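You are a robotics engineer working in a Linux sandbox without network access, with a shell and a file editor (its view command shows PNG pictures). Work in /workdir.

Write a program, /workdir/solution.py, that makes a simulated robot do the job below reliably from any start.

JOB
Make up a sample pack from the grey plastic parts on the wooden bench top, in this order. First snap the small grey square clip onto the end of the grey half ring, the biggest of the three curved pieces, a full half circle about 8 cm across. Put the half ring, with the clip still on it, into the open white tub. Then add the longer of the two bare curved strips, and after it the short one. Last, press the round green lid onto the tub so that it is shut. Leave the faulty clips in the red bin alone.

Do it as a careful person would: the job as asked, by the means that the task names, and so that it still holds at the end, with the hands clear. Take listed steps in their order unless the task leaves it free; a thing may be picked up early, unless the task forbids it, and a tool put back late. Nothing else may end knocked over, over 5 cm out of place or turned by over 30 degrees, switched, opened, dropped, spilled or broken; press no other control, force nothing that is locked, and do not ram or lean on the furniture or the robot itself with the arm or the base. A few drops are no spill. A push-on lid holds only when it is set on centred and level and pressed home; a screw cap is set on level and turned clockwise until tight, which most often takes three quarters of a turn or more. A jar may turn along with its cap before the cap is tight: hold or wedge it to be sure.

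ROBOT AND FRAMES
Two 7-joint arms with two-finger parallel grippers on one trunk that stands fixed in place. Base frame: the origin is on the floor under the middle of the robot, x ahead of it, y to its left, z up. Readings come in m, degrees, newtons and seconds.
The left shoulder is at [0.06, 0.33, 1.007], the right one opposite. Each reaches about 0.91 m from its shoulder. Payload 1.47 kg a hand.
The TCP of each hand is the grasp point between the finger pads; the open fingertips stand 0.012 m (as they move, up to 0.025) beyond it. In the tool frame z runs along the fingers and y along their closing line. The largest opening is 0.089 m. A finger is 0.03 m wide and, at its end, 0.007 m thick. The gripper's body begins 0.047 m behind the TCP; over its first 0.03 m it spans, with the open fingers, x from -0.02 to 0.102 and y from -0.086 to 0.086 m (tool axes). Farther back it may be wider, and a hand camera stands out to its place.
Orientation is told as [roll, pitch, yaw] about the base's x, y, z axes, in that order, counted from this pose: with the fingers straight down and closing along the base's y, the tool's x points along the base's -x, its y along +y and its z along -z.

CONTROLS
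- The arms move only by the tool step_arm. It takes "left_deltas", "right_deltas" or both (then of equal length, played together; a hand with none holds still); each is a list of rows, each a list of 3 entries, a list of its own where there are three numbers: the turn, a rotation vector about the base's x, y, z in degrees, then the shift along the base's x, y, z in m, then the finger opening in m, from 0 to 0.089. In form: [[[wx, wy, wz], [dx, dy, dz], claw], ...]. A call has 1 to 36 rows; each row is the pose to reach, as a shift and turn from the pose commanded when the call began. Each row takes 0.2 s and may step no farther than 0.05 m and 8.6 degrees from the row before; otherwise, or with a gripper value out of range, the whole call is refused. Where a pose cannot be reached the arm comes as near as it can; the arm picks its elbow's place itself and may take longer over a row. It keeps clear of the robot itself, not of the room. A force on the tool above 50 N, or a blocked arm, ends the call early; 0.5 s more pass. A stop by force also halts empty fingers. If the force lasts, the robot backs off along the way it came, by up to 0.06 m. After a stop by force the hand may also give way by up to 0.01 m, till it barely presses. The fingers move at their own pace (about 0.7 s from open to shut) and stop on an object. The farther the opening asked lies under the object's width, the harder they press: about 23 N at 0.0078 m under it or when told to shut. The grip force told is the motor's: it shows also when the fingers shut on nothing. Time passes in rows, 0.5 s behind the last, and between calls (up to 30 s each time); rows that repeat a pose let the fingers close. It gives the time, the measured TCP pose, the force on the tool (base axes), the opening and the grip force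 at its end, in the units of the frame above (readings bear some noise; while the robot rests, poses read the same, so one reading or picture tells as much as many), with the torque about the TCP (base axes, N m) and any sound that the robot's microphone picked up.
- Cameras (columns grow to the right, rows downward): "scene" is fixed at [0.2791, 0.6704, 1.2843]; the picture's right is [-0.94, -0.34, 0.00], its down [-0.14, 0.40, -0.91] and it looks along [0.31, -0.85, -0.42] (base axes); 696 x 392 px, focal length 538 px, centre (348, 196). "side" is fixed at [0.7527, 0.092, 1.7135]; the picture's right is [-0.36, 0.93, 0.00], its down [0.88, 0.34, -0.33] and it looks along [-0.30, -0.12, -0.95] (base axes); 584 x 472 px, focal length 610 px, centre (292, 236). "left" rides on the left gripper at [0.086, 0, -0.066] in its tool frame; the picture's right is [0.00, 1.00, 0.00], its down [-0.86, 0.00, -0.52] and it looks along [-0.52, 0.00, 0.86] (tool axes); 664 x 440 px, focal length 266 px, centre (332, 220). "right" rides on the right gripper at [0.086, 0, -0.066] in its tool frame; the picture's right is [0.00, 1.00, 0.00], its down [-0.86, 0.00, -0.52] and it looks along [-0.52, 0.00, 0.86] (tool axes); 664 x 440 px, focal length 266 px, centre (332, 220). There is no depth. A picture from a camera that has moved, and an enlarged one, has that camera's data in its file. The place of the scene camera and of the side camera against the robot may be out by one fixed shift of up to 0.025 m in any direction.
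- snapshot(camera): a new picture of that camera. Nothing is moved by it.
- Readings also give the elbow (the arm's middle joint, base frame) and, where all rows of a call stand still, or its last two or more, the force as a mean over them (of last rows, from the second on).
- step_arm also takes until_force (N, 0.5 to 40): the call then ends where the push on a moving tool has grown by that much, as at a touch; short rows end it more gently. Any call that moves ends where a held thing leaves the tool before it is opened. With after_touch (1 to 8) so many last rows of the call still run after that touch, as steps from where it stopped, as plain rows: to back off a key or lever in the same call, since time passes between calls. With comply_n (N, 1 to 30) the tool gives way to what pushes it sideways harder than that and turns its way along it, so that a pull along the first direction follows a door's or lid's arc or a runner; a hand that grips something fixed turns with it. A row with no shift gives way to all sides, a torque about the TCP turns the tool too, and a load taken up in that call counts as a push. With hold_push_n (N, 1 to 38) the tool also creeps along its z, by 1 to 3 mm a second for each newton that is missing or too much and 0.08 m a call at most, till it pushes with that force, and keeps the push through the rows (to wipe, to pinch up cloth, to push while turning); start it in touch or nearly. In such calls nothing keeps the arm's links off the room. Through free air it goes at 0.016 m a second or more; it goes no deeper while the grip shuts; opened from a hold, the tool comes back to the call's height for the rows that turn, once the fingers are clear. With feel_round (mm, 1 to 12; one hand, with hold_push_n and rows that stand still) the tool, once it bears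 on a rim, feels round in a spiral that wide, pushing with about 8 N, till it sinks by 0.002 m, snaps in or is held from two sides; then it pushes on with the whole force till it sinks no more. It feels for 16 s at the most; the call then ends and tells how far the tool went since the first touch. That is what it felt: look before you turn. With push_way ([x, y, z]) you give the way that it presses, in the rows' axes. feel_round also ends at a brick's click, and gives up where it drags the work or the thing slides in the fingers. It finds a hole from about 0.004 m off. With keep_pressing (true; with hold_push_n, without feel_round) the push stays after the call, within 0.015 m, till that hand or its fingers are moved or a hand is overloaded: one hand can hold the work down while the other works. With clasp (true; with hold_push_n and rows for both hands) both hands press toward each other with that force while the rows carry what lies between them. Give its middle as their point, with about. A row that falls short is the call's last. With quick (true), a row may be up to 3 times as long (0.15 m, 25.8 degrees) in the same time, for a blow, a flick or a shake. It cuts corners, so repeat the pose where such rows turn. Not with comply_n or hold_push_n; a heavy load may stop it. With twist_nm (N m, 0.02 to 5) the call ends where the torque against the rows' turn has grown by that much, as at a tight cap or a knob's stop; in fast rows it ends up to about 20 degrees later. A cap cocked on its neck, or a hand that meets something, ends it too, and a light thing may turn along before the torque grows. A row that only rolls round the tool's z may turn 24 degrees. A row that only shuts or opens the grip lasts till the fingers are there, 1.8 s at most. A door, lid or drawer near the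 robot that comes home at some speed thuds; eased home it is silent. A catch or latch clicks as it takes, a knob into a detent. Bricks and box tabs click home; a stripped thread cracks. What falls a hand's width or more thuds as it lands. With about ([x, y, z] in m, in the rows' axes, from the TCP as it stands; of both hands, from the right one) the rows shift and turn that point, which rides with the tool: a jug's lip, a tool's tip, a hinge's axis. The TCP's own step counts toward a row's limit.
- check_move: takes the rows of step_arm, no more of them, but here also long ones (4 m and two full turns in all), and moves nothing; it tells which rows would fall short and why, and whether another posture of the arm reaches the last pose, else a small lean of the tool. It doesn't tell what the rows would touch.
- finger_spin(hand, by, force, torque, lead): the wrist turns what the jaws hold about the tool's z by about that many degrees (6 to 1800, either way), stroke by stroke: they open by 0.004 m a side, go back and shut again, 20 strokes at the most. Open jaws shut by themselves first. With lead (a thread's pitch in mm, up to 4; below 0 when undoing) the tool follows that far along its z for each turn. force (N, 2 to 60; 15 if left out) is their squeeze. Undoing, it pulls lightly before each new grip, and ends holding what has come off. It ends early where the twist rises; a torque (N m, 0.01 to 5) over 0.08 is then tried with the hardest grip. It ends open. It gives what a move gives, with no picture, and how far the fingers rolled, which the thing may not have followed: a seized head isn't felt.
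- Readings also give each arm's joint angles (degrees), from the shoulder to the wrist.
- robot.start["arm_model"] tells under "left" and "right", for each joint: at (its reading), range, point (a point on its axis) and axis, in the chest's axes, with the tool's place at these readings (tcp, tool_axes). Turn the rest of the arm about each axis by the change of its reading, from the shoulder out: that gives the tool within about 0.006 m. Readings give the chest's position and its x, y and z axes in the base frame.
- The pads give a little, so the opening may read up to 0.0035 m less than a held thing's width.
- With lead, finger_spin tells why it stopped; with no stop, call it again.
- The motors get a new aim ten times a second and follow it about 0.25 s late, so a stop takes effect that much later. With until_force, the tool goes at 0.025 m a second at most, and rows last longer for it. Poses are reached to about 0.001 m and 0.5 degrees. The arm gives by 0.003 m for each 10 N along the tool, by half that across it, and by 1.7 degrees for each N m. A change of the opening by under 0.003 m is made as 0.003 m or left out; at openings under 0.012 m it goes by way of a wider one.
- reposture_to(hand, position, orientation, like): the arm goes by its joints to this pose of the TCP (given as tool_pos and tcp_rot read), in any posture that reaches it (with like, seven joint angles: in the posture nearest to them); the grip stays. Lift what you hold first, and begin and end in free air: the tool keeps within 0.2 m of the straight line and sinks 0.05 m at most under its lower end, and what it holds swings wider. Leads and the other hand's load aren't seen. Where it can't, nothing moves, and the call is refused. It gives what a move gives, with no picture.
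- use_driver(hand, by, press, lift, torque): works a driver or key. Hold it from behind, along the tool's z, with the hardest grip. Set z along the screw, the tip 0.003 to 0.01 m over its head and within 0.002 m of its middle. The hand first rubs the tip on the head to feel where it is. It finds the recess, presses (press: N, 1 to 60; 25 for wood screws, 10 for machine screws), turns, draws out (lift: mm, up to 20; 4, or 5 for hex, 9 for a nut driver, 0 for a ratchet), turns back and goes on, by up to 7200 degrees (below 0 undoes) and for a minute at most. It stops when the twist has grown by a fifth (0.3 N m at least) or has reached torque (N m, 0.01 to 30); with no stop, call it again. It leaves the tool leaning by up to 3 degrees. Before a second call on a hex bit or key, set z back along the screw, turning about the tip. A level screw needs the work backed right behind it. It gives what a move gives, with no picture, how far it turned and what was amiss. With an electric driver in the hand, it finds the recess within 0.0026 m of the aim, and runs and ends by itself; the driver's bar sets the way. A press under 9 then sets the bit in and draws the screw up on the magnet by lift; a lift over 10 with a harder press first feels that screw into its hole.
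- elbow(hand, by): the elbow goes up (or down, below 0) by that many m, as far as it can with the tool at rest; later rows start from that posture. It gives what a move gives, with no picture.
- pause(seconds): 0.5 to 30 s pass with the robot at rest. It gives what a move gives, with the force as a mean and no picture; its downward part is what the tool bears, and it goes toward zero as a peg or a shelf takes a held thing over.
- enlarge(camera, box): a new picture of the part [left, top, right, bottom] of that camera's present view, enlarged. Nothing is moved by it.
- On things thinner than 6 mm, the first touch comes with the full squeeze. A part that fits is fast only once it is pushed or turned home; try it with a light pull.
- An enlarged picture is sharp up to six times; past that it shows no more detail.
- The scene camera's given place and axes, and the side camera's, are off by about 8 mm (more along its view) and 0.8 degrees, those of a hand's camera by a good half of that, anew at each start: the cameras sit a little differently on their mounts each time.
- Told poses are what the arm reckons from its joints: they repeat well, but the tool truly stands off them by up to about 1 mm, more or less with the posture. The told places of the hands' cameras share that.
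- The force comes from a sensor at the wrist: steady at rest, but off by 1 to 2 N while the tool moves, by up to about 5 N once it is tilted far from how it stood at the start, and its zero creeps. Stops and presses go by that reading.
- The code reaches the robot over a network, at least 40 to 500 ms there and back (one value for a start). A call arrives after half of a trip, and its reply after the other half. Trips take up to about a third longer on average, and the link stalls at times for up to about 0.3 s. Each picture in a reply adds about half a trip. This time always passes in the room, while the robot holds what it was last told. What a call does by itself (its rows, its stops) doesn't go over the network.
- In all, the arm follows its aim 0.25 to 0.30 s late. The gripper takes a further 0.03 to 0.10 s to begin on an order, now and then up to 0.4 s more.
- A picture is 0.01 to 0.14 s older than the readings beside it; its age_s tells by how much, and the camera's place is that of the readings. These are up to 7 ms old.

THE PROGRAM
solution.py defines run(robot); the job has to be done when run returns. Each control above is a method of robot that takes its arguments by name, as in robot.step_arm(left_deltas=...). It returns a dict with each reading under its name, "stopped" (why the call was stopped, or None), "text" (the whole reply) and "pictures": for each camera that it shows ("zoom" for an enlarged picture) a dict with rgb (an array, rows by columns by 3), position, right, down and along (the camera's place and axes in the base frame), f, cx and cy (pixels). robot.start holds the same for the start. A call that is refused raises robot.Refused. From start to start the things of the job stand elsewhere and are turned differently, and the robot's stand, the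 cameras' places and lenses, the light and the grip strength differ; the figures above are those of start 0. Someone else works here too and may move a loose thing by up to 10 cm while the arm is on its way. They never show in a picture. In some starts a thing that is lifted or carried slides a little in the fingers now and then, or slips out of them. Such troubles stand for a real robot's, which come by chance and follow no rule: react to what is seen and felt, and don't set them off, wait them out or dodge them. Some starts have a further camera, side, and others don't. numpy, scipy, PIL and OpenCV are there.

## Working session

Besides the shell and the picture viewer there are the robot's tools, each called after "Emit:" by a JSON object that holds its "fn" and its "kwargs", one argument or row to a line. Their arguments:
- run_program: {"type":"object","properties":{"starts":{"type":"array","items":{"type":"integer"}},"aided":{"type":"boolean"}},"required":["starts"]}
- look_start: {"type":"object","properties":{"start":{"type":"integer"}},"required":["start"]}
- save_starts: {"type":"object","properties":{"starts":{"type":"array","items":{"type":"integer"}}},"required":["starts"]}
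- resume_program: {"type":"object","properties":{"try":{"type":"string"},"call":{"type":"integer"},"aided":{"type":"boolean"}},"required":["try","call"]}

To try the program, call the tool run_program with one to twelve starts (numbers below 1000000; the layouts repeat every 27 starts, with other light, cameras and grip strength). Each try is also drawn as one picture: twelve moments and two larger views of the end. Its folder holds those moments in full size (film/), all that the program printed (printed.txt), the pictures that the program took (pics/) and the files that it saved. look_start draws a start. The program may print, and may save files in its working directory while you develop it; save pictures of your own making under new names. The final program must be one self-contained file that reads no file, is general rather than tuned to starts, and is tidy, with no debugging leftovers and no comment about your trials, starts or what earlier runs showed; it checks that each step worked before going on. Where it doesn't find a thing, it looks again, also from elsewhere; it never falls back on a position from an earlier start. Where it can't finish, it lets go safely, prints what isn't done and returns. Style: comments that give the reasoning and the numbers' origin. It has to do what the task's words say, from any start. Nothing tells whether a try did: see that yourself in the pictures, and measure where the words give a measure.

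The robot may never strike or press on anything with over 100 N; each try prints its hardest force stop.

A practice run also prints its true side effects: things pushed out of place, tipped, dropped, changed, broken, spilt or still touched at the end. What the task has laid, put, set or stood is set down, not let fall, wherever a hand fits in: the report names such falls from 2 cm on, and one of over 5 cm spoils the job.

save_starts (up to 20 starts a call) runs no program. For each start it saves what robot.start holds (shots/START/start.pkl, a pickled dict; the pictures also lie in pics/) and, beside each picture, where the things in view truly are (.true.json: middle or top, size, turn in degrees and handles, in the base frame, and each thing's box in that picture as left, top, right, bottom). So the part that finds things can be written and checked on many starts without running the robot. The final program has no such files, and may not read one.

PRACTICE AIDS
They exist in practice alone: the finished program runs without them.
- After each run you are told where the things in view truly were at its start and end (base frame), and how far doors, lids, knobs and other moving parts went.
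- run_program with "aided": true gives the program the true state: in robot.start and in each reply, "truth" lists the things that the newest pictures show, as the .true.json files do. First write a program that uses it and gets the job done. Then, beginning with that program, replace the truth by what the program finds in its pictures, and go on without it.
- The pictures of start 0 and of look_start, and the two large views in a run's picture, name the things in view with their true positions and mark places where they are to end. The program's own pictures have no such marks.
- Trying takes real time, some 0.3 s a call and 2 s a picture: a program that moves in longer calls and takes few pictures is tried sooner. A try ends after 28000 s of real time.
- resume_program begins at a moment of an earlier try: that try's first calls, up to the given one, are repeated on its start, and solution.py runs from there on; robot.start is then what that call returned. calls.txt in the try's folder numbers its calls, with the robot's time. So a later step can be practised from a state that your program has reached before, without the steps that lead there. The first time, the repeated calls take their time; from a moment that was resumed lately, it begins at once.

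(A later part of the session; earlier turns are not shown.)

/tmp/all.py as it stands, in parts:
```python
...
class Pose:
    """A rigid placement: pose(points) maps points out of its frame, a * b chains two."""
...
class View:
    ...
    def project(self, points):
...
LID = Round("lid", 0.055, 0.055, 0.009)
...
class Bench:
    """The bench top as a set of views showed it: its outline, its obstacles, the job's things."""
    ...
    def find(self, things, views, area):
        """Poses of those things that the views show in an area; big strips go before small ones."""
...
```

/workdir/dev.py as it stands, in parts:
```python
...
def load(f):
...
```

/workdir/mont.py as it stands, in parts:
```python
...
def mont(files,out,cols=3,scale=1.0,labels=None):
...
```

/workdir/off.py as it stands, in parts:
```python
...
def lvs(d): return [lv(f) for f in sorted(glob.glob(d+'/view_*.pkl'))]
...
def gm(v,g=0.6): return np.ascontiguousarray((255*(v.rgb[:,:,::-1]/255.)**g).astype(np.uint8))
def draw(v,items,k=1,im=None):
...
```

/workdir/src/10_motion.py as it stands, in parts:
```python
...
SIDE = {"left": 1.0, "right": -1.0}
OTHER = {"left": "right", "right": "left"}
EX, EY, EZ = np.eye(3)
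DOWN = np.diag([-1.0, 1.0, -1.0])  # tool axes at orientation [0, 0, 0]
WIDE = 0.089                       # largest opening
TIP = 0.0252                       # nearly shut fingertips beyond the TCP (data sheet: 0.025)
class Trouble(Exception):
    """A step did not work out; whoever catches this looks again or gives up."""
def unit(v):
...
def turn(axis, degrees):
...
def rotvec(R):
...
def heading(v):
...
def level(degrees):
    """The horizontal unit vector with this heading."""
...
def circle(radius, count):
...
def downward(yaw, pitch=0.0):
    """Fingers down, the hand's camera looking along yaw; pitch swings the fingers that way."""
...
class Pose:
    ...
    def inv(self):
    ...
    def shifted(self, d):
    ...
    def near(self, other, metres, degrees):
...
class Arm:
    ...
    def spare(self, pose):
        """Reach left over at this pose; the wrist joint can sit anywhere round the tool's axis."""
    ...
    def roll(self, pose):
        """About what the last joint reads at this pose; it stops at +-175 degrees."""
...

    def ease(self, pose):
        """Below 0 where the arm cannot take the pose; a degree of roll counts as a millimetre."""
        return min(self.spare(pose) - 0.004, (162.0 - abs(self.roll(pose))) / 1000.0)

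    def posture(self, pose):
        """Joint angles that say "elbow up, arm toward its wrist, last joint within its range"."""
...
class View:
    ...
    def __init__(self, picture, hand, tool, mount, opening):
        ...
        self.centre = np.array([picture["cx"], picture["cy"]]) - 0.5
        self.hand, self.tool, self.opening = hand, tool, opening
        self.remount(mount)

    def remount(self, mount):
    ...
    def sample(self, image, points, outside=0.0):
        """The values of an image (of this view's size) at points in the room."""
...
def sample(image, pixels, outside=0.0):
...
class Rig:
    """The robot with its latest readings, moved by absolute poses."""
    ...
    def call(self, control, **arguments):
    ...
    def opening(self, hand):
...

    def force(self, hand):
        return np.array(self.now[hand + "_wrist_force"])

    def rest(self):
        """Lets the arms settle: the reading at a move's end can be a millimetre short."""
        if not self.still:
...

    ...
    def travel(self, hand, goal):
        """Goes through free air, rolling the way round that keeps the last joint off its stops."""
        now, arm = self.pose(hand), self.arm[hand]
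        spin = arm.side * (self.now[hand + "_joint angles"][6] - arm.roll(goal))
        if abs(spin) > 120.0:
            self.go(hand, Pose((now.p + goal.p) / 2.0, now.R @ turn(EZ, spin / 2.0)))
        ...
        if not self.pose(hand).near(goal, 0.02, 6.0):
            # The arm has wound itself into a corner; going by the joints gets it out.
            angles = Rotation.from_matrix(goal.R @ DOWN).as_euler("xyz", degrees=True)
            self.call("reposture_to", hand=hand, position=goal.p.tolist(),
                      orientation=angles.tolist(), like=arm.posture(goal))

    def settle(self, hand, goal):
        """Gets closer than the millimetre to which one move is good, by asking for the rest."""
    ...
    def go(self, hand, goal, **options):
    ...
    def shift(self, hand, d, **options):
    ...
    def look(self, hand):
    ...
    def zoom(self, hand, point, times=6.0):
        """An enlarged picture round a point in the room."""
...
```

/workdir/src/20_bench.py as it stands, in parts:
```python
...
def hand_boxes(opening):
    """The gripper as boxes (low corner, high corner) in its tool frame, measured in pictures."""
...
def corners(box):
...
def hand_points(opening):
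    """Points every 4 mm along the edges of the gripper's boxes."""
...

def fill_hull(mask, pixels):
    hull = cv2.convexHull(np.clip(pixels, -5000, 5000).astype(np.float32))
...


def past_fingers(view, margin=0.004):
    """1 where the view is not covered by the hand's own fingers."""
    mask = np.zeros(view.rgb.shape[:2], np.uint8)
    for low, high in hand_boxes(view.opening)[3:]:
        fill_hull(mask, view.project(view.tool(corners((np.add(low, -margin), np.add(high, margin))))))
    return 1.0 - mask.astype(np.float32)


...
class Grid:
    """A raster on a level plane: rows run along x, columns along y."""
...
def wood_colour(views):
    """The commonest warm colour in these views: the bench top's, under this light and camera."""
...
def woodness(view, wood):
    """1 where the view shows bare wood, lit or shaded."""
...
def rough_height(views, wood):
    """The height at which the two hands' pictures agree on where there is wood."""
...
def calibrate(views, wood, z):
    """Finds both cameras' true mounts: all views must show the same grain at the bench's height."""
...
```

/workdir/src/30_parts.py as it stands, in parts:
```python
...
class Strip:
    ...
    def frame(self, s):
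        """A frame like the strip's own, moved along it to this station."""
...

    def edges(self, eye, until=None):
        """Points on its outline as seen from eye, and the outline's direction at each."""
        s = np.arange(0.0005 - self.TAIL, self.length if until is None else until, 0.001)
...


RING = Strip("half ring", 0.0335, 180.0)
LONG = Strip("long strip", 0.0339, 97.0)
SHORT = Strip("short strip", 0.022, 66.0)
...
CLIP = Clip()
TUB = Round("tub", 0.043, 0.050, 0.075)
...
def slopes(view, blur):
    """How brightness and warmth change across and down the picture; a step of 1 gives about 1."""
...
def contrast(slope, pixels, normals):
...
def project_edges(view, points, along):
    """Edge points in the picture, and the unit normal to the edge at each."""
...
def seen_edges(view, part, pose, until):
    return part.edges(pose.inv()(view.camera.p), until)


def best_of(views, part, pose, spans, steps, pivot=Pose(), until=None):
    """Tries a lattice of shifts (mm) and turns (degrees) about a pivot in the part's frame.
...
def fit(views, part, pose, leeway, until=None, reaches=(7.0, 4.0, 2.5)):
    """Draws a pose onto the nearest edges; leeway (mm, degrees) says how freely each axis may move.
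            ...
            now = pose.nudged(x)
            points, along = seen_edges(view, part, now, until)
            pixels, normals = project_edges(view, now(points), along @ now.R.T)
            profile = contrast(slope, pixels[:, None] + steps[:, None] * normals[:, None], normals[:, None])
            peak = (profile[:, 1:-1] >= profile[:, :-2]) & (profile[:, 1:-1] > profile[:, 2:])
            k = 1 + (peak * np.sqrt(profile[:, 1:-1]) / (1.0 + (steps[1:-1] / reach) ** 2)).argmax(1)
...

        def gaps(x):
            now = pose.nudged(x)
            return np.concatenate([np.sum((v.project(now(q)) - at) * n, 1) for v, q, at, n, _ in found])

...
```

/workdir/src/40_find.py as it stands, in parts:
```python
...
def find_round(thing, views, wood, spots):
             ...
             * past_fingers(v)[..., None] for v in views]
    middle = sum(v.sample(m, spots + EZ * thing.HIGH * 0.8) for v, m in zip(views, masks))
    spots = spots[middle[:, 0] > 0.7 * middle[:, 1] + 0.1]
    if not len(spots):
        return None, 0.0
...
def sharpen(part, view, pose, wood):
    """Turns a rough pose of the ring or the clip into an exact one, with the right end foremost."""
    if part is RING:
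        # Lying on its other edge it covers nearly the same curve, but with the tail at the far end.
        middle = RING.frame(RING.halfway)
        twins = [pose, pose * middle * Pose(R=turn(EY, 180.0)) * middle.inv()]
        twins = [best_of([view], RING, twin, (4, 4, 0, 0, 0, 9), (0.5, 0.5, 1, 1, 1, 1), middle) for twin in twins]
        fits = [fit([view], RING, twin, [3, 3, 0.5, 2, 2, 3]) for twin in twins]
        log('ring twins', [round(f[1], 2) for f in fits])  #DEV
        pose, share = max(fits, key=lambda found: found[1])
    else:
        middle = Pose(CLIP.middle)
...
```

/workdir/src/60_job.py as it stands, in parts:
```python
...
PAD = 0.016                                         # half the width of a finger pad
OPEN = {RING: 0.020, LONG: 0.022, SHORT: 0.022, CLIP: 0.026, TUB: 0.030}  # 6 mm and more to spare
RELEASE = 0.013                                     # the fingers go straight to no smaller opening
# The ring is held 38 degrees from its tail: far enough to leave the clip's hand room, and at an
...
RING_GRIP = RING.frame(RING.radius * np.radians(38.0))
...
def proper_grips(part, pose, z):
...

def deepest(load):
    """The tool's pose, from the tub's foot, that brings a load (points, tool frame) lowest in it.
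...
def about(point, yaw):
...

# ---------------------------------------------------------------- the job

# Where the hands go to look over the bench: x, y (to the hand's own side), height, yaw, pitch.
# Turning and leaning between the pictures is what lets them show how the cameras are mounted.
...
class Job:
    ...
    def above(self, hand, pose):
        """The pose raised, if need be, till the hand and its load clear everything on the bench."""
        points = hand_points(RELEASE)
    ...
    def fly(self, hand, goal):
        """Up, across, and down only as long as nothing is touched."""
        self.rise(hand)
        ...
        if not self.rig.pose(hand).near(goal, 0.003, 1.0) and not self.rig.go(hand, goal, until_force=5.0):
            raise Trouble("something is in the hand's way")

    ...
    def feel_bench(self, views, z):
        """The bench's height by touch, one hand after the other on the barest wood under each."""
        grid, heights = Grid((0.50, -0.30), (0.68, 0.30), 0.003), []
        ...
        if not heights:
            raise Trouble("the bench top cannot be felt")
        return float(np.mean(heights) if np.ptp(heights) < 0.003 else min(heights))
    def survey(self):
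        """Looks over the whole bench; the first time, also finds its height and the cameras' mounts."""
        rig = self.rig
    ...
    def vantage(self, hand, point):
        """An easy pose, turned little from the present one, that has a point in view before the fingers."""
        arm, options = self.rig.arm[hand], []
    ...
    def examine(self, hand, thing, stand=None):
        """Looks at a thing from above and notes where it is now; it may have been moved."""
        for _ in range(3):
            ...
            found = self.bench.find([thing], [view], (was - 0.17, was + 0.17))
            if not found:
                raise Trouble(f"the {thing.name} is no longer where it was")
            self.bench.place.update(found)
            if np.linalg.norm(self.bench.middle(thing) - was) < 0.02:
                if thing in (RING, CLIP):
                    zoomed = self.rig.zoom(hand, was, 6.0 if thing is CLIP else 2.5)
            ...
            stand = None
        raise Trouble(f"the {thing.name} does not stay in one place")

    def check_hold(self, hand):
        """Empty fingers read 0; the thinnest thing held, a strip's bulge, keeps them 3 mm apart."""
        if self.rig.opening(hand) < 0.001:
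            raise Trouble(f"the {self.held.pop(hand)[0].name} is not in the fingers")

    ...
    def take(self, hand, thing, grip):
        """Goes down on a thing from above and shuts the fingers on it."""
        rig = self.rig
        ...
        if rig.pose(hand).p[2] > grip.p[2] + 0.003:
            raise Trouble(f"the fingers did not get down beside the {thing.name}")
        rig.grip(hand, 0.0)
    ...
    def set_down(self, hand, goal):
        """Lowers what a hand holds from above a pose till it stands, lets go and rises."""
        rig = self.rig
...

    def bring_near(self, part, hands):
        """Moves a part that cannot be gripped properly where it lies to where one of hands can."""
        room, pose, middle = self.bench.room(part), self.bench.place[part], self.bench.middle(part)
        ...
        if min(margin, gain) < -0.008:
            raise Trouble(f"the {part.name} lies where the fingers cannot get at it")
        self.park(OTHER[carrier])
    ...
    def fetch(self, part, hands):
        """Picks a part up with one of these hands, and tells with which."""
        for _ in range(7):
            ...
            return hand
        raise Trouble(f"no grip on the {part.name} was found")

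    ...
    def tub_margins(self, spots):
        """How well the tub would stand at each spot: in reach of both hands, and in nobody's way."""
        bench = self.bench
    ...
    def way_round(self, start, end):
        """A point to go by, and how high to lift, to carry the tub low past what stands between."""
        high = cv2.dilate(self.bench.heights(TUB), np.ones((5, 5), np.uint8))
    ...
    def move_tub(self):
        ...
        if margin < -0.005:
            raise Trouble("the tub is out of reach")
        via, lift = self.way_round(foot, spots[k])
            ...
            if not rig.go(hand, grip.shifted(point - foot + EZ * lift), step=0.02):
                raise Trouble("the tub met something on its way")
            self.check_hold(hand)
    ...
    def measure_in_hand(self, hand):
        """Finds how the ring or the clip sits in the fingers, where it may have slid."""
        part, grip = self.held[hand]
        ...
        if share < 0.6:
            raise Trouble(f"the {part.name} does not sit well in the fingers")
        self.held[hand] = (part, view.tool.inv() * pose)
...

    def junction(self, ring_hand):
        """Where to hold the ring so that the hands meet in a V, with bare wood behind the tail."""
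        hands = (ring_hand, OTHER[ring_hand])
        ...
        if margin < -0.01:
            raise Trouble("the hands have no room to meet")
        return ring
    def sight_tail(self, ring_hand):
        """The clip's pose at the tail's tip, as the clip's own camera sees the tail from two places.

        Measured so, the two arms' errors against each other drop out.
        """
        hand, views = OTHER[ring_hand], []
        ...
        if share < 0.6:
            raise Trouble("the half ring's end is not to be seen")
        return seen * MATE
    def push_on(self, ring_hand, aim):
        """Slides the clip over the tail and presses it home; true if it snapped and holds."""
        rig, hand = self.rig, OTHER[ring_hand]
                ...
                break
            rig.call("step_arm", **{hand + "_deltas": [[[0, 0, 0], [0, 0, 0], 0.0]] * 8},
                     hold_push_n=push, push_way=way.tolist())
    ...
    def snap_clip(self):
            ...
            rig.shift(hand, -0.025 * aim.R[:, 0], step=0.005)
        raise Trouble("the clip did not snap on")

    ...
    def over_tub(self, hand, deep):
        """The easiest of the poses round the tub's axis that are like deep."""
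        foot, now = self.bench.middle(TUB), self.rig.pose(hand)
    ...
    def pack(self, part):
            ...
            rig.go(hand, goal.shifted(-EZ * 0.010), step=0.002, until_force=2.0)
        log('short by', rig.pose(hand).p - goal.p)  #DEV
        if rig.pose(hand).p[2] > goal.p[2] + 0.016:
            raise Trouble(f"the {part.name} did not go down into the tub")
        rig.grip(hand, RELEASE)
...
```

Emit:
{"fn": "run_program", "kwargs": {
  "starts": [1]
}}

```text
start 1: the program ran to its end; ended at 19 s after 12 calls; force stops 0; side effects: none; picture: runs/019_start1/film.png
truly, at the start (base frame, m): half ring middle [0.662, 0.145, 0.824], turned -103.0 degrees; packing tub middle [0.842, -0.281, 0.858], turned -58.0 degrees; long curved strip middle [0.647, 0.215, 0.824], turned -168.0 degrees; short curved strip middle [0.556, 0.021, 0.824], turned -154.0 degrees; tub lid middle [0.54, -0.22, 0.824], turned 180.0 degrees; rubber stamp middle [0.518, 0.34, 0.859], turned -85.0 degrees; gauge block middle [0.548, -0.37, 0.83], turned -90.0 degrees; grey clip middle [0.63, -0.047, 0.822], turned 180.0 degrees
truly, at the end (base frame, m): half ring middle [0.662, 0.145, 0.824], turned -103.0 degrees; packing tub middle [0.662, -0.135, 0.858], turned -59.0 degrees; long curved strip middle [0.647, 0.215, 0.824], turned -168.0 degrees; short curved strip middle [0.556, 0.021, 0.824], turned -154.0 degrees; grey clip middle [0.63, -0.047, 0.822], turned 180.0 degrees; tub lid middle [0.54, -0.22, 0.824], turned 180.0 degrees; blue sorting bin middle [0.848, -0.03, 0.857], turned -90.0 degrees; yellow sorting bin middle [0.848, 0.1, 0.857], turned -90.0 degrees; gauge block middle [0.548, -0.37, 0.83], turned -90.0 degrees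; bottom third parts cabinet drawer middle [0.963, -0.119, 1.149], slid to 0.0 (shut 0.0, open 0.125); bottom second parts cabinet drawer middle [0.963, -0.022, 1.149], slid to 0.0 (shut 0.0, open 0.125); bottom right parts cabinet drawer middle [0.963, -0.216, 1.149], slid to 0.0 (shut 0.0, open 0.125); half-moulded clip middle [0.831, 0.221, 0.826], turned -80.0 degrees; bottom left parts cabinet drawer middle [0.963, 0.075, 1.149], slid to 0.0 (shut 0.0, open 0.125); third third parts cabinet drawer middle [0.963, -0.119, 1.222], slid to 0.0 (shut 0.0, open 0.125); red reject bin middle [0.848, 0.23, 0.857], turned -90.0 degrees
truly, parts that move: red peak marker slides from 0 (shut) to 25 (open) mm: 0 at the start, 0 to 0 on the way, 0 at the end; pull tester fork slides from 0 (shut) to 25 (open) mm: -0 at the start, -0 to -0 on the way, -0 at the end; right packing bench drawer slides from 0 (shut) to 365 (open) mm: 0 at the start, 0 to 0 on the way, 0 at the end; bottom right parts cabinet drawer slides from 0 (shut) to 125 (open) mm: 0 at the start, 0 to 0 on the way, 0 at the end; bottom third parts cabinet drawer slides from 0 (shut) to 125 (open) mm: 0 at the start, 0 to 0 on the way, 0 at the end; third right parts cabinet drawer slides from 0 (shut) to 125 (open) mm: 0 at the start, 0 to 0 on the way, 0 at the end; bottom second parts cabinet drawer slides from 0 (shut) to 125 (open) mm: 0 at the start, 0 to 0 on the way, 0 at the end; third third parts cabinet drawer slides from 0 (shut) to 125 (open) mm: 0 at the start, 0 to 0 on the way, 0 at the end
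right go [ 0.6  -0.22  1.  ] -> [0.6, -0.2205, 1.0] [6.1, -34.8, -11.3] F [-0.2, 0.0, 0.1] op 0.03 0.0 q [64.9, -7.1, -52.2, 129.7, -33.3, 23.1, -132.1] None []
right go [ 0.8217 -0.2339  0.9548] -> [0.8219, -0.2339, 0.9547] [6.6, -34.8, -12.0] F [0.3, -0.6, 0.3] op 0.03 0.1 q [18.8, 39.7, -14.7, 78.6, 6.5, 27.7, -164.5] None []
right go [ 0.8417 -0.2339  0.9048] -> [0.8411, -0.2331, 0.9049] [6.6, -34.9, -11.6] F [0.6, 0.9, 0.0] op 0.03 0.0 q [14.9, 47.0, -10.2, 74.0, 3.4, 24.4, -162.9] None []
right go [ 0.8411 -0.2331  0.9049] -> [0.8411, -0.2336, 0.9048] [6.5, -34.9, -11.5] F [0.0, 0.1, 0.1] op 0.0072 27.8 q [14.8, 47.0, -10.2, 74.1, 3.4, 24.4, -163.0] None []
right go [ 0.8311 -0.2336  0.9248] -> [0.8312, -0.2339, 0.9214] [6.5, -34.7, -11.5] F [0.7, -0.2, -0.5] op 0.0072 27.5 q [15.2, 43.6, -10.3, 77.0, 2.9, 25.1, -162.8] None []
right go [ 0.6597 -0.0929  0.9248] -> [0.6604, -0.0935, 0.9282] [6.7, -34.8, -12.0] F [0.0, 0.2, 0.2] op 0.0072 27.9 q [51.6, 21.5, -30.6, 113.1, -14.8, 16.4, -131.2] None []
right go [ 0.6597 -0.0929  0.8998] -> [0.6599, -0.0915, 0.9097] [6.1, -34.9, -11.7] F [0.4, -0.2, -0.2] op 0.0072 27.6 q [51.5, 23.6, -30.5, 113.5, -15.5, 14.4, -129.8] stopped in row 9 (right hand): the force on the tool changed by as much as was asked; the commanded pose now lies on the row's line, as far along as the tool got []
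right go [ 0.6599 -0.0915  0.9097] -> [0.6599, -0.0921, 0.9102] [6.2, -34.9, -11.7] F [0.3, 0.0, 0.1] op 0.03 0.1 q [51.5, 23.5, -30.5, 113.6, -15.5, 14.3, -129.8] None []
right go [ 0.6399 -0.0921  0.9802] -> [0.6398, -0.0923, 0.9801] [6.2, -34.9, -11.7] F [0.3, 0.0, 0.2] op 0.03 0.1 q [54.9, 13.3, -32.0, 113.9, -20.1, 24.0, -128.5] None []
```

```bash
cd /workdir && python3 - <<'E'
import json,glob,numpy as np
for s in range(27):
    T={}
    for f in glob.glob(f'/workdir/shots/{s}/**/*.true.json',recursive=True):
        d=json.load(open(f))
        for t in (d if isinstance(d,list) else d.get('things',[])):
            T[t['name']]=t
    if s==0:
        for k,t in T.items(): print(k,t.get('centre'),t.get('size'),t.get('foot_top_z'))
    t=np.array(T['packing tub']['centre'][:2]); l=np.array(T['tub lid']['centre'][:2])
    L=np.array([.06,.33]);R=np.array([.06,-.33])
    print(s,'tub',t,'L %.2f R %.2f'%(np.linalg.norm(t-L),np.linalg.norm(t-R)),'lid',l,'L %.2f'%np.linalg.norm(l-L))
E
```

```text
half ring [0.662, 0.145, 0.824] [0.007, 0.068, 0.047] [0.82, 0.827]
packing tub [0.648, 0.041, 0.858] [0.1, 0.098, 0.075] [0.82, 0.895]
long curved strip [0.647, 0.215, 0.824] [0.007, 0.039, 0.047] [0.82, 0.827]
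short curved strip [0.556, 0.021, 0.824] [0.007, 0.014, 0.033] [0.82, 0.827]
tub lid [0.54, -0.22, 0.824] [0.11, 0.11, 0.009] [0.82, 0.829]
gauge block [0.548, -0.37, 0.83] [0.07, 0.04, 0.02] [0.82, 0.84]
grey clip [0.63, -0.047, 0.822] [0.014, 0.004, 0.014] [0.82, 0.824]
rubber stamp [0.518, 0.34, 0.859] [0.062, 0.032, 0.078] [0.82, 0.898]
0 tub [0.648 0.041] L 0.66 R 0.70 lid [ 0.54 -0.22] L 0.73
1 tub [ 0.842 -0.281] L 0.99 R 0.78 lid [ 0.54 -0.22] L 0.73
2 tub [ 0.922 -0.203] L 1.01 R 0.87 lid [ 0.59 -0.22] L 0.76
3 tub [ 0.788 -0.302] L 0.96 R 0.73 lid [ 0.54 -0.17] L 0.69
4 tub [ 0.822 -0.248] L 0.96 R 0.77 lid [ 0.54 -0.17] L 0.69
5 tub [ 0.74  -0.383] L 0.99 R 0.68 lid [ 0.54 -0.22] L 0.73
6 tub [ 0.528 -0.097] L 0.63 R 0.52 lid [ 0.54 -0.22] L 0.73
7 tub [ 0.811 -0.271] L 0.96 R 0.75 lid [ 0.54 -0.22] L 0.73
8 tub [ 0.786 -0.268] L 0.94 R 0.73 lid [ 0.54 -0.27] L 0.77
9 tub [ 0.816 -0.158] L 0.90 R 0.78 lid [ 0.59 -0.17] L 0.73
10 tub [ 0.602 -0.118] L 0.70 R 0.58 lid [ 0.59 -0.27] L 0.80Traceback (most recent call last):
  File "<stdin>", line 10, in <module>
KeyError: 'tub lid'
```

```bash
cd /workdir && python3 - <<'E'
import json,glob,numpy as np
for s in range(11,27):
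    T={}
    for f in glob.glob(f'/workdir/shots/{s}/**/*.true.json',recursive=True):
        d=json.load(open(f))
        for t in (d if isinstance(d,list) else d.get('things',[])):
            T[t['name']]=t
    t=np.array(T['packing tub']['centre'][:2]) if 'packing tub' in T else np.zeros(2); l=np.array(T['half ring']['centre'][:2])-[.662,.145]+[.54,-.22]
    L=np.array([.06,.33]);R=np.array([.06,-.33])
    print(s,'tub',t,'L %.2f R %.2f'%(np.linalg.norm(t-L),np.linalg.norm(t-R)),'lid',l.round(2),'L %.2f'%np.linalg.norm(l-L))
E
cat kin.py | head -60; python3 -c "
import pickle; s=pickle.load(open('/workdir/shots/0/start.pkl','rb')); import pprint; pprint.pprint(s['arm_model']['right'],width=200)"
```

```text
11 tub [ 0.824 -0.232] L 0.95 R 0.77 lid [ 0.59 -0.27] L 0.80
12 tub [ 0.747 -0.277] L 0.92 R 0.69 lid [ 0.54 -0.22] L 0.73
13 tub [ 0.762 -0.218] L 0.89 R 0.71 lid [ 0.54 -0.17] L 0.69
14 tub [ 0.905 -0.257] L 1.03 R 0.85 lid [ 0.54 -0.27] L 0.77
15 tub [ 0.746 -0.377] L 0.99 R 0.69 lid [ 0.54 -0.22] L 0.73
16 tub [ 0.757 -0.227] L 0.89 R 0.70 lid [ 0.54 -0.22] L 0.73
17 tub [ 0.74 -0.43] L 1.02 R 0.69 lid [ 0.54 -0.27] L 0.77
18 tub [ 0.684 -0.249] L 0.85 R 0.63 lid [ 0.54 -0.17] L 0.69
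19 tub [ 0.784 -0.214] L 0.91 R 0.73 lid [ 0.54 -0.17] L 0.69
20 tub [ 0.874 -0.187] L 0.96 R 0.83 lid [ 0.54 -0.17] L 0.69
21 tub [ 0.673 -0.33 ] L 0.90 R 0.61 lid [ 0.54 -0.22] L 0.73
22 tub [ 0.69 -0.15] L 0.79 R 0.66 lid [ 0.54 -0.17] L 0.69
23 tub [ 0.727 -0.209] L 0.86 R 0.68 lid [ 0.54 -0.17] L 0.69
24 tub [ 0.874 -0.26 ] L 1.01 R 0.82 lid [ 0.54 -0.17] L 0.69
25 tub [ 0.693 -0.368] L 0.94 R 0.63 lid [ 0.54 -0.22] L 0.73
26 tub [ 0.743 -0.195] L 0.86 R 0.70 lid [ 0.59 -0.22] L 0.76
import numpy as np
from scipy.spatial.transform import Rotation as Rot
def rodr(a, t):
    K = np.array([[0,-a[2],a[1]],[a[2],0,-a[0]],[-a[1],a[0],0]])
    return np.eye(3)+np.sin(t)*K+(1-np.cos(t))*K@K
class Kin:
    def __init__(s, start, h):
        m = start['arm_model'][h]; c=np.array(start['chest position'])
        s.at=np.array(m['at']); s.rng=np.array(m['range']); s.pt=np.array(m['point'])+c
        s.ax=np.array(m['axis']); s.ax/=np.linalg.norm(s.ax,axis=1)[:,None]
        s.tcp=np.array(m['tcp'])+c; s.R=Rot.from_matrix(np.array(m['tool_axes']).T).as_matrix()
    def fk(s,q):
        R=np.eye(3);t=np.zeros(3);P=[];A=[]
        for i in range(7):
            p=R@s.pt[i]+t;a=R@s.ax[i];P.append(p);A.append(a)
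            Q=rodr(a,np.radians(q[i]-s.at[i])); R=Q@R; t=Q@(t-p)+p
        return R@s.tcp+t,R@s.R,np.array(P),np.array(A)
    def ik(s,p,R,q0,it=60):
        q=np.array(q0,float)
        for _ in range(it):
            x,Q,P,A=s.fk(q)
            e=np.r_[p-x,0.2*Rot.from_matrix(R@Q.T).as_rotvec()]
            if np.linalg.norm(e)<1e-4: return q,0
            J=np.r_[np.cross(A,x-P).T,0.2*A.T]
            dq=np.degrees(J.T@np.linalg.solve(J@J.T+1e-4*np.eye(6),e))
            dq*=min(1,20/np.abs(dq).max())
            q=q+dq
            q[6]=(q[6]+180)%360-180
            q=np.clip(q,s.rng[:,0],s.rng[:,1])
        return q,np.linalg.norm(e)
{'at': [57.29, -27.05, -20.07, 117.84, -9.07, 88.02, -140.5],
 'axis': [[0.0, 0.0, 1.0], [-0.8415, 0.5403, 0.0], [-0.2457, -0.3826, 0.8906], [-0.6252, 0.7647, 0.1561], [0.7698, 0.6371, -0.0383], [-0.6376, 0.7703, -0.0015], [-0.002, -0.0035, -1.0]],
 'point': [[0.06, -0.33, 0.0], [0.06, -0.33, 0.0], [-0.012, -0.4421, 0.261], [0.0269, -0.4149, 0.2834], [0.3005, -0.2041, 0.3467], [0.3005, -0.2041, 0.3467], [0.3589, -0.156, 0.2495]],
 'range': [[-175.0, 175.0], [-116.0, 118.0], [-175.0, 175.0], [-3.0, 181.0], [-175.0, 175.0], [-95.0, 178.0], [-175.0, 175.0]],
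 'slides': [False, False, False, False, False, False, False],
 'tcp': [0.3586, -0.1565, 0.0997],
 'tool_axes': [[-1.0, -0.002, 0.002], [-0.002, 1.0, -0.0035], [-0.002, -0.0035, -1.0]]}
```

Emit:
{"fn": "look_start", "kwargs": {
  "start": 2
}}

```text
t: 0.0
left_tool_pos: [0.3634, 0.1462, 1.1774]
left_tcp_rot: [-0.1, -0.1, 0.0]
left_wrist_force: [0.0, 0.0, 0.0]
left_ft_torque: [0.0, 0.0, 0.0]
left_opening: 0.0888
left_grasp_force: 0.0
left_joint angles: [50.1, -20.8, -13.9, 102.1, -4.9, 98.0, -143.6]
left_elbow: [0.0341, 0.3808, 1.2991]
right_tool_pos: [0.3541, -0.1677, 1.1069]
right_tcp_rot: [-0.1, -0.1, -0.1]
right_wrist_force: [0.0, 0.0, 0.0]
right_ft_torque: [0.0, 0.0, 0.0]
right_opening: 0.0888
right_grasp_force: 0.1
right_joint angles: [64.0, -30.8, -25.0, 119.2, -12.6, 89.1, -137.6]
right_elbow: [0.0319, -0.4379, 1.2831]
chest position: [-0.0001, -0.0, 1.0071]
chest axes: [[1.0, 0.0, 0.0], [0.0, 1.0, 0.0], [0.0, 0.0, 1.0]]
pictures: runs/020_start2/pics/000_scene.png, runs/020_start2/pics/000_right.png, runs/020_start2/pics/000_left.png, runs/020_start2/pics/000_side.png
```

View /workdir/runs/020_start2/pics/000_scene.png

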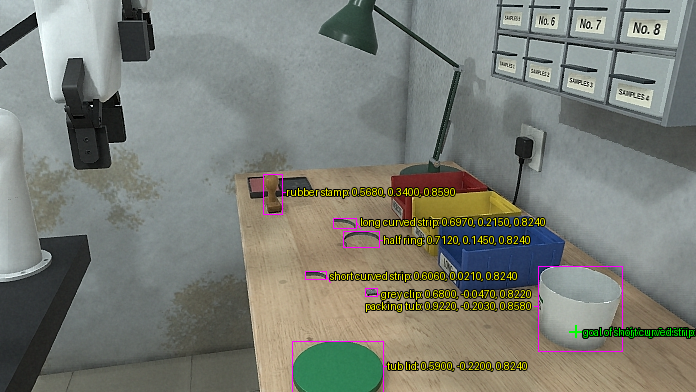

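View /workdir/runs/020_start2/pics/000_side.png

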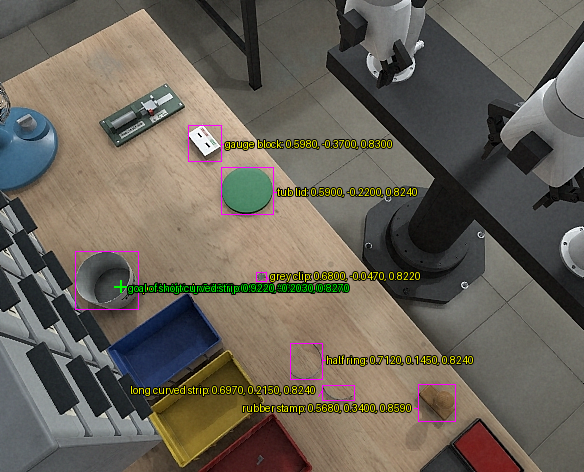

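```bash
cd /workdir && cat > t7.py <<'E'
from off import *
V=lvs('runs/018_start1')
ims=[]
for v in V:
    P=Pose([0.54,-0.22,0.82])
    c=v.project(P.p)
    if 60<c[0]<600 and 60<c[1]<380:
        a=gm(v,0.8); b=draw(v,[(LID,P,None)],1)
        r=int(266*0.075/np.linalg.norm(v.camera.p-P.p))
        x,y=int(c[0]),int(c[1]); 
        for im in (a,b): ims.append(cv2.resize(cv2.getRectSubPix(im,(2*r,2*r),(x,y)),(400,400),interpolation=cv2.INTER_CUBIC))
mont(ims[:8],'v/a.png',4,1)
E
python3 t7.py; ls runs/008*/pics
```

```text
000_left.json
000_left.png
000_right.json
000_right.png
000_scene.json
000_scene.png
000_side.json
000_side.png
005_right.json
005_right.png
006_scene.json
006_scene.png
009_scene.json
009_scene.png
020_scene.json
020_scene.png
021_left.json
021_left.png
023_scene.json
023_scene.png
025_scene.json
025_scene.png
026_left.json
026_left.png
028_scene.json
028_scene.png
029_left.json
029_left.png
031_scene.json
031_scene.png
032_left.json
032_left.png
036_scene.json
036_scene.png
037_zoom.json
037_zoom.png
042_scene.json
042_scene.png
043_zoom.json
043_zoom.png
```

View /workdir/v/a.png

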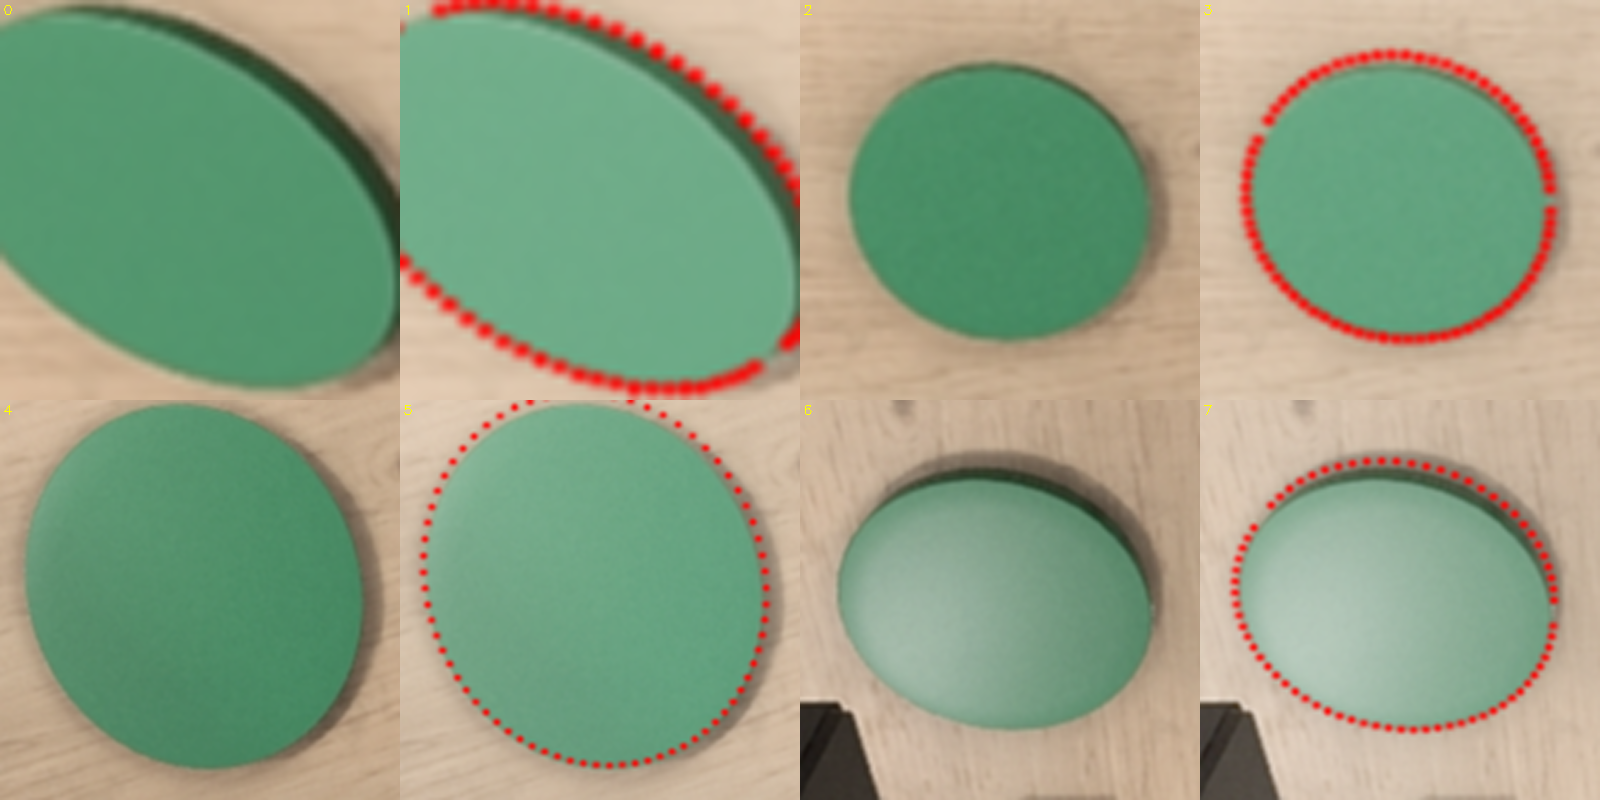

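```bash
cd /workdir && cp -r src /tmp/src_ctx3 && python3 - <<'E'
import re
def sub(f,a,b):
    s=open(f).read(); assert s.count(a)==1,(f,a,s.count(a)); open(f,'w').write(s.replace(a,b))
f='src/10_motion.py'
sub(f,'''    def ease(self, pose):
        """Below 0 where the arm cannot take the pose; a degree of roll counts as a millimetre."""
        return min(self.spare(pose) - 0.004, (162.0 - abs(self.roll(pose))) / 1000.0)
''','''    def headroom(self, pose):
        """How far the wrist keeps from the bench's two ends, where a lamp and a fan stand as tall.

        The hands' cameras look down and cannot map those, so both corners are kept out of.
        """
        x, y, _ = pose.p - self.behind * pose.R[:, 2]
        return max(0.56 - x, 0.28 - y) if self.side > 0.0 else max(0.66 - x, 0.36 + y)

    def ease(self, pose):
        """Below 0 where the arm cannot take the pose; a degree of roll counts as a millimetre."""
        return min(self.spare(pose) - 0.004, (162.0 - abs(self.roll(pose))) / 1000.0,
                   0.004 + 0.25 * self.headroom(pose))
''')
sub(f,'''        self.hand, self.tool, self.opening = hand, tool, opening
''','''        self.hand, self.tool, self.opening = hand, tool, opening
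        self.blockers = []  # the corners of anything besides its own fingers that is in the way
''')
sub(f,'''        now, arm = self.pose(hand), self.arm[hand]
        spin = arm.side * (self.now[hand + "_joint angles"][6] - arm.roll(goal))
''','''        now = self.pose(hand)
        spin = SIDE[hand] * (self.joints(hand)[6] - self.arm[hand].roll(goal))
''')
sub(f,'''            # The arm has wound itself into a corner; going by the joints gets it out.
            angles = Rotation.from_matrix(goal.R @ DOWN).as_euler("xyz", degrees=True)
            self.call("reposture_to", hand=hand, position=goal.p.tolist(),
                      orientation=angles.tolist(), like=arm.posture(goal))
''','''            self.unwind(hand, goal)

    def unwind(self, hand, goal):
        """Goes to a pose by the joints, which gets an arm out of a corner it has wound itself into."""
        angles = Rotation.from_matrix(goal.R @ DOWN).as_euler("xyz", degrees=True)
        self.call("reposture_to", hand=hand, position=goal.p.tolist(),
                  orientation=angles.tolist(), like=self.arm[hand].posture(goal))
''')
sub(f,'''    def force(self, hand):
''','''    def joints(self, hand):
        return self.now[hand + "_joint angles"]

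    def force(self, hand):
''')
sub(f,'''    def rest(self):
''','''    def heard_snap(self):
        """Whether something has snapped home since this was last asked."""
        sounds, self.sounds = " ".join(self.sounds), []
        return "snap" in sounds or "click" in sounds

    def rest(self):
''')
f='src/20_bench.py'
sub(f,'''    """1 where the view is not covered by the hand's own fingers."""
    mask = np.zeros(view.rgb.shape[:2], np.uint8)
    for low, high in hand_boxes(view.opening)[3:]:
        fill_hull(mask, view.project(view.tool(corners((np.add(low, -margin), np.add(high, margin))))))
    return''','''    """1 where the view is not covered by the hand's own fingers or by its known blockers."""
    mask = np.zeros(view.rgb.shape[:2], np.uint8)
    for points in hand_hulls(view.tool, view.opening, margin)[3:] + view.blockers:
        if view.to_camera(points)[:, 2].max() > 0.0:
            fill_hull(mask, view.project(points))
    return''')
sub(f,'''def fill_hull(''','''def hand_hulls(tool, opening, margin):
    return [tool(corners((np.add(low, -margin), np.add(high, margin)))) for low, high in hand_boxes(opening)]


def fill_hull(''')
f='src/30_parts.py'
sub(f,'''    return part.edges(pose.inv()(view.camera.p), until)
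''','''    points, along = part.edges(pose.inv()(view.camera.p), until)
    if isinstance(part, Round):
        seen = view.sample(past_fingers(view), pose(points)) > 0.99
        return points[seen], along[seen]
    return points, along


def support(view, part, pose):
    """From 0 to 1: how strong the picture's edges are along a part's outline at this pose."""
    points, along = seen_edges(view, part, pose, None)
    edges = project_edges(view, pose(points), along @ pose.R.T)
    return float(np.tanh(contrast(slopes(view, 0.7), *edges) / 0.25).mean())
''')
sub(f,'''            points, along = seen_edges(view, part, now, until)
            pixels, normals''','''            points, along = seen_edges(view, part, now, until)
            if not len(points):
                continue
            pixels, normals''')
sub(f,'''        def gaps(x):
''','''        if not found:
            return pose, 0.0

        def gaps(x):
''')
f='src/40_find.py'
sub(f,'''        log('ring twins', [round(f[1], 2) for f in fits])  #DEV
        pose, share = max(fits, key=lambda found: found[1])
''','''        log('ring twins', [(round(f[1], 2), round(support(view, RING, f[0]), 3)) for f in fits])  #DEV
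        pose, share = max(fits, key=lambda found: support(view, RING, found[0]))
''')
sub(f,'''        # Lying on its other edge it covers nearly the same curve, but with the tail at the far end.
        middle = RING.frame(RING.halfway)
        twins = [pose, pose * middle * Pose(R=turn(EY, 180.0)) * middle.inv()]
        twins = [best_of([view], RING, twin, (4, 4, 0, 0, 0, 9), (0.5, 0.5, 1, 1, 1, 1), middle) for twin in twins]
''','''        twins = [best_of([view], RING, twin, (4, 4, 0, 0, 0, 9), (0.5, 0.5, 1, 1, 1, 1), RING.frame(RING.halfway))
                 for twin in RING.twins(pose)]
''')
sub(f,'''    middle = sum(v.sample(m, spots + EZ * thing.HIGH * 0.8) for v, m in zip(views, masks))
    spots = spots[middle[:, 0] > 0.7 * middle[:, 1] + 0.1]
''','''    # A coarse first sieve; glare can pale the middle, so it samples a circle well out from there.
    sieve = spots[:, None] + circle(0.8 * thing.foot, 8) + EZ * thing.HIGH * 0.8
    sieve = sum(v.sample(m, sieve).mean(1) for v, m in zip(views, masks))
    spots = spots[sieve[:, 0] > 0.6 * sieve[:, 1] + 0.05]
''')
sub('src/30_parts.py','''    def edges(self, eye, until=None):
        """Points on its outline''','''    def twins(self, pose):
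        """Lying on its other edge it covers nearly the same curve, but with the tail at the far end."""
        middle = self.frame(self.halfway)
        return [pose, pose * middle * Pose(R=turn(EY, 180.0)) * middle.inv()]

    def edges(self, eye, until=None):
        """Points on its outline''')
s=open('src/60_job.py').read()
i=s.index('\n\n# ---------------------------------------------------------------- the job')
g=s[:i]
g=g.replace('''def deepest(load):''','''def cradle(thing, foot, way, lean):
    """Fingertips CRADLE apart and just over the bench, touching a round thing to push it along way.

    Two points of touch keep it from wandering off the line, and from turning.
    """
    R = downward(way + 180.0, -lean)
    height = 0.003 + 2.0 * PAD * np.sin(np.radians(lean))  # of the pads' leading corners
    radius = np.interp(height, (0.0, thing.HIGH), (thing.foot, thing.top))
    touch = foot - np.sqrt(radius ** 2 - CRADLE ** 2 / 4.0) * level(way) + EZ * height
    return Pose(touch - R @ [PAD, 0.0, TIP - 0.002], R)


def clasp(foot, out, flip):
    """The backs of shut fingers against the lid's edge on one side; it is too wide for one hand.

    Leaning out by 12 degrees keeps the two wrists apart. The fingers' backs lie 5 mm from their middle.
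    """
    R = turn(np.cross(EZ, out), 12.0) @ downward(heading(out) + 90.0 * flip)
    return Pose(foot + (LID.top + 0.005) * out + EZ * 0.002 - TIP * R[:, 2], R)


def deepest(load):''')
g=g.replace('''RELEASE = 0.013 ''','''CRADLE = 0.050                                      # the opening to push the tub or the lid with
RELEASE = 0.013 ''')
open('src/60_grips.py','w').write(g.rstrip('\n')+'\n')
E
rm src/60_job.py
cat > src/70_worker.py <<'E'


# ---------------------------------------------------------------- moving, looking, taking

# Where the hands go to look over the bench: x, y (to the hand's own side), height, yaw, pitch.
# Turning and leaning between the pictures is what lets them show how the cameras are mounted.
SWEEP = ((0.60, 0.20, 0.17, 15, 0), (0.60, 0.15, 0.15, 90, 0),
         (0.55, 0.20, 0.16, 165, -25), (0.56, 0.20, 0.15, 50, -25))
FARTHER = ((0.52, 0.42, 0.18, 60, 0), (0.62, 0.26, 0.15, 150, -25), (0.68, 0.14, 0.16, 150, -25),
           (0.50, 0.17, 0.25, 90, 0))


class Worker:
    """The two hands at the bench, with what they know of it."""

    def __init__(self, robot):
        self.rig = Rig(robot)
        self.z = self.wood = self.bench = None
        self.loose = [RING, LONG, SHORT, CLIP, TUB, LID]  # what is neither packed nor fixed on yet
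        self.held = {}                                    # hand: (thing, its pose in the tool's frame)

    def above(self, hand, pose):
        """The pose raised, if need be, till the hand and its load clear everything on the bench."""
        points = hand_points(RELEASE)
        if hand in self.held:
            thing, grip = self.held[hand]
            points = np.concatenate([points, grip(thing.posts)])
        return pose.shifted(EZ * max(self.z + SAFE - pose(points)[:, 2].min(), 0.0))

    def rise(self, *hands):
        goals = {h: self.above(h, self.rig.pose(h)) for h in hands}
        goals = {h: goal for h, goal in goals.items() if not goal.near(self.rig.pose(h), 0.008, 1.0)}
        if goals:
            self.rig.move(goals, step=0.02)

    def fly(self, hand, goal):
        """Up, across, and down only as long as nothing is touched."""
        if not self.rig.pose(hand).near(goal, 0.02, 10.0):
            self.rise(hand)
            self.rig.travel(hand, self.above(hand, goal))
        if not self.rig.pose(hand).near(goal, 0.002, 1.0) and not self.rig.go(hand, goal, until_force=5.0):
            raise Trouble("something is in the hand's way")

    def park(self, hand):
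        """Takes a hand out of the other's way; a loaded one waits over bare wood, not over the floor."""
        goal = Pose([0.42, 0.42 * SIDE[hand], self.z + 0.22], downward(90.0 * SIDE[hand]))
        if hand in self.held:
            spots, room = self.bench.spots(0.02), self.bench.room()
            spots = spots[np.abs(spots[:, 1] - 0.25 * SIDE[hand]) < 0.03]
            bare = np.minimum(room(spots), self.bench.at(self.bench.inland, spots) - 0.03)
            poses = [self.above(hand, Pose(spot, goal.R)) for spot in spots]
            goal = best([(min(b, 3.0 * self.ease(hand, pose)), pose) for b, pose in zip(bare, poses)]
                        + [(-1.0, goal)])[1]
        if not self.rig.pose(hand).near(goal, 0.05, 20.0):
            self.fly(hand, goal)
        # Left alone, an arm's elbow drifts outward till its shoulder joints reach their stops.
        if hand not in self.held and abs(self.rig.joints(hand)[2]) > 45.0:
            self.rig.unwind(hand, goal)

    def ease(self, hand, pose):
        return min(self.rig.arm[hand].ease(pose), self.rig.arm[hand].ease(self.above(hand, pose)) + 0.015)

    def free(self):
        return [h for h in HANDS if h not in self.held]

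    def nearer(self, thing):
        """The free hand whose shoulder is nearer to a thing."""
        point = self.bench.middle(thing)
        return min(self.free(), key=lambda h: np.linalg.norm(point - self.rig.arm[h].shoulder))

    # ------------------------------------------------------------ looking

    def sweep(self, stands):
        views = []
        self.rig.claw = dict.fromkeys(HANDS, WIDE)
        for x, y, height, yaw, pitch in stands:
            goals = {h: Pose([x, y * SIDE[h], self.z + height], downward(yaw * SIDE[h], pitch)) for h in HANDS}
            self.rig.move(goals)
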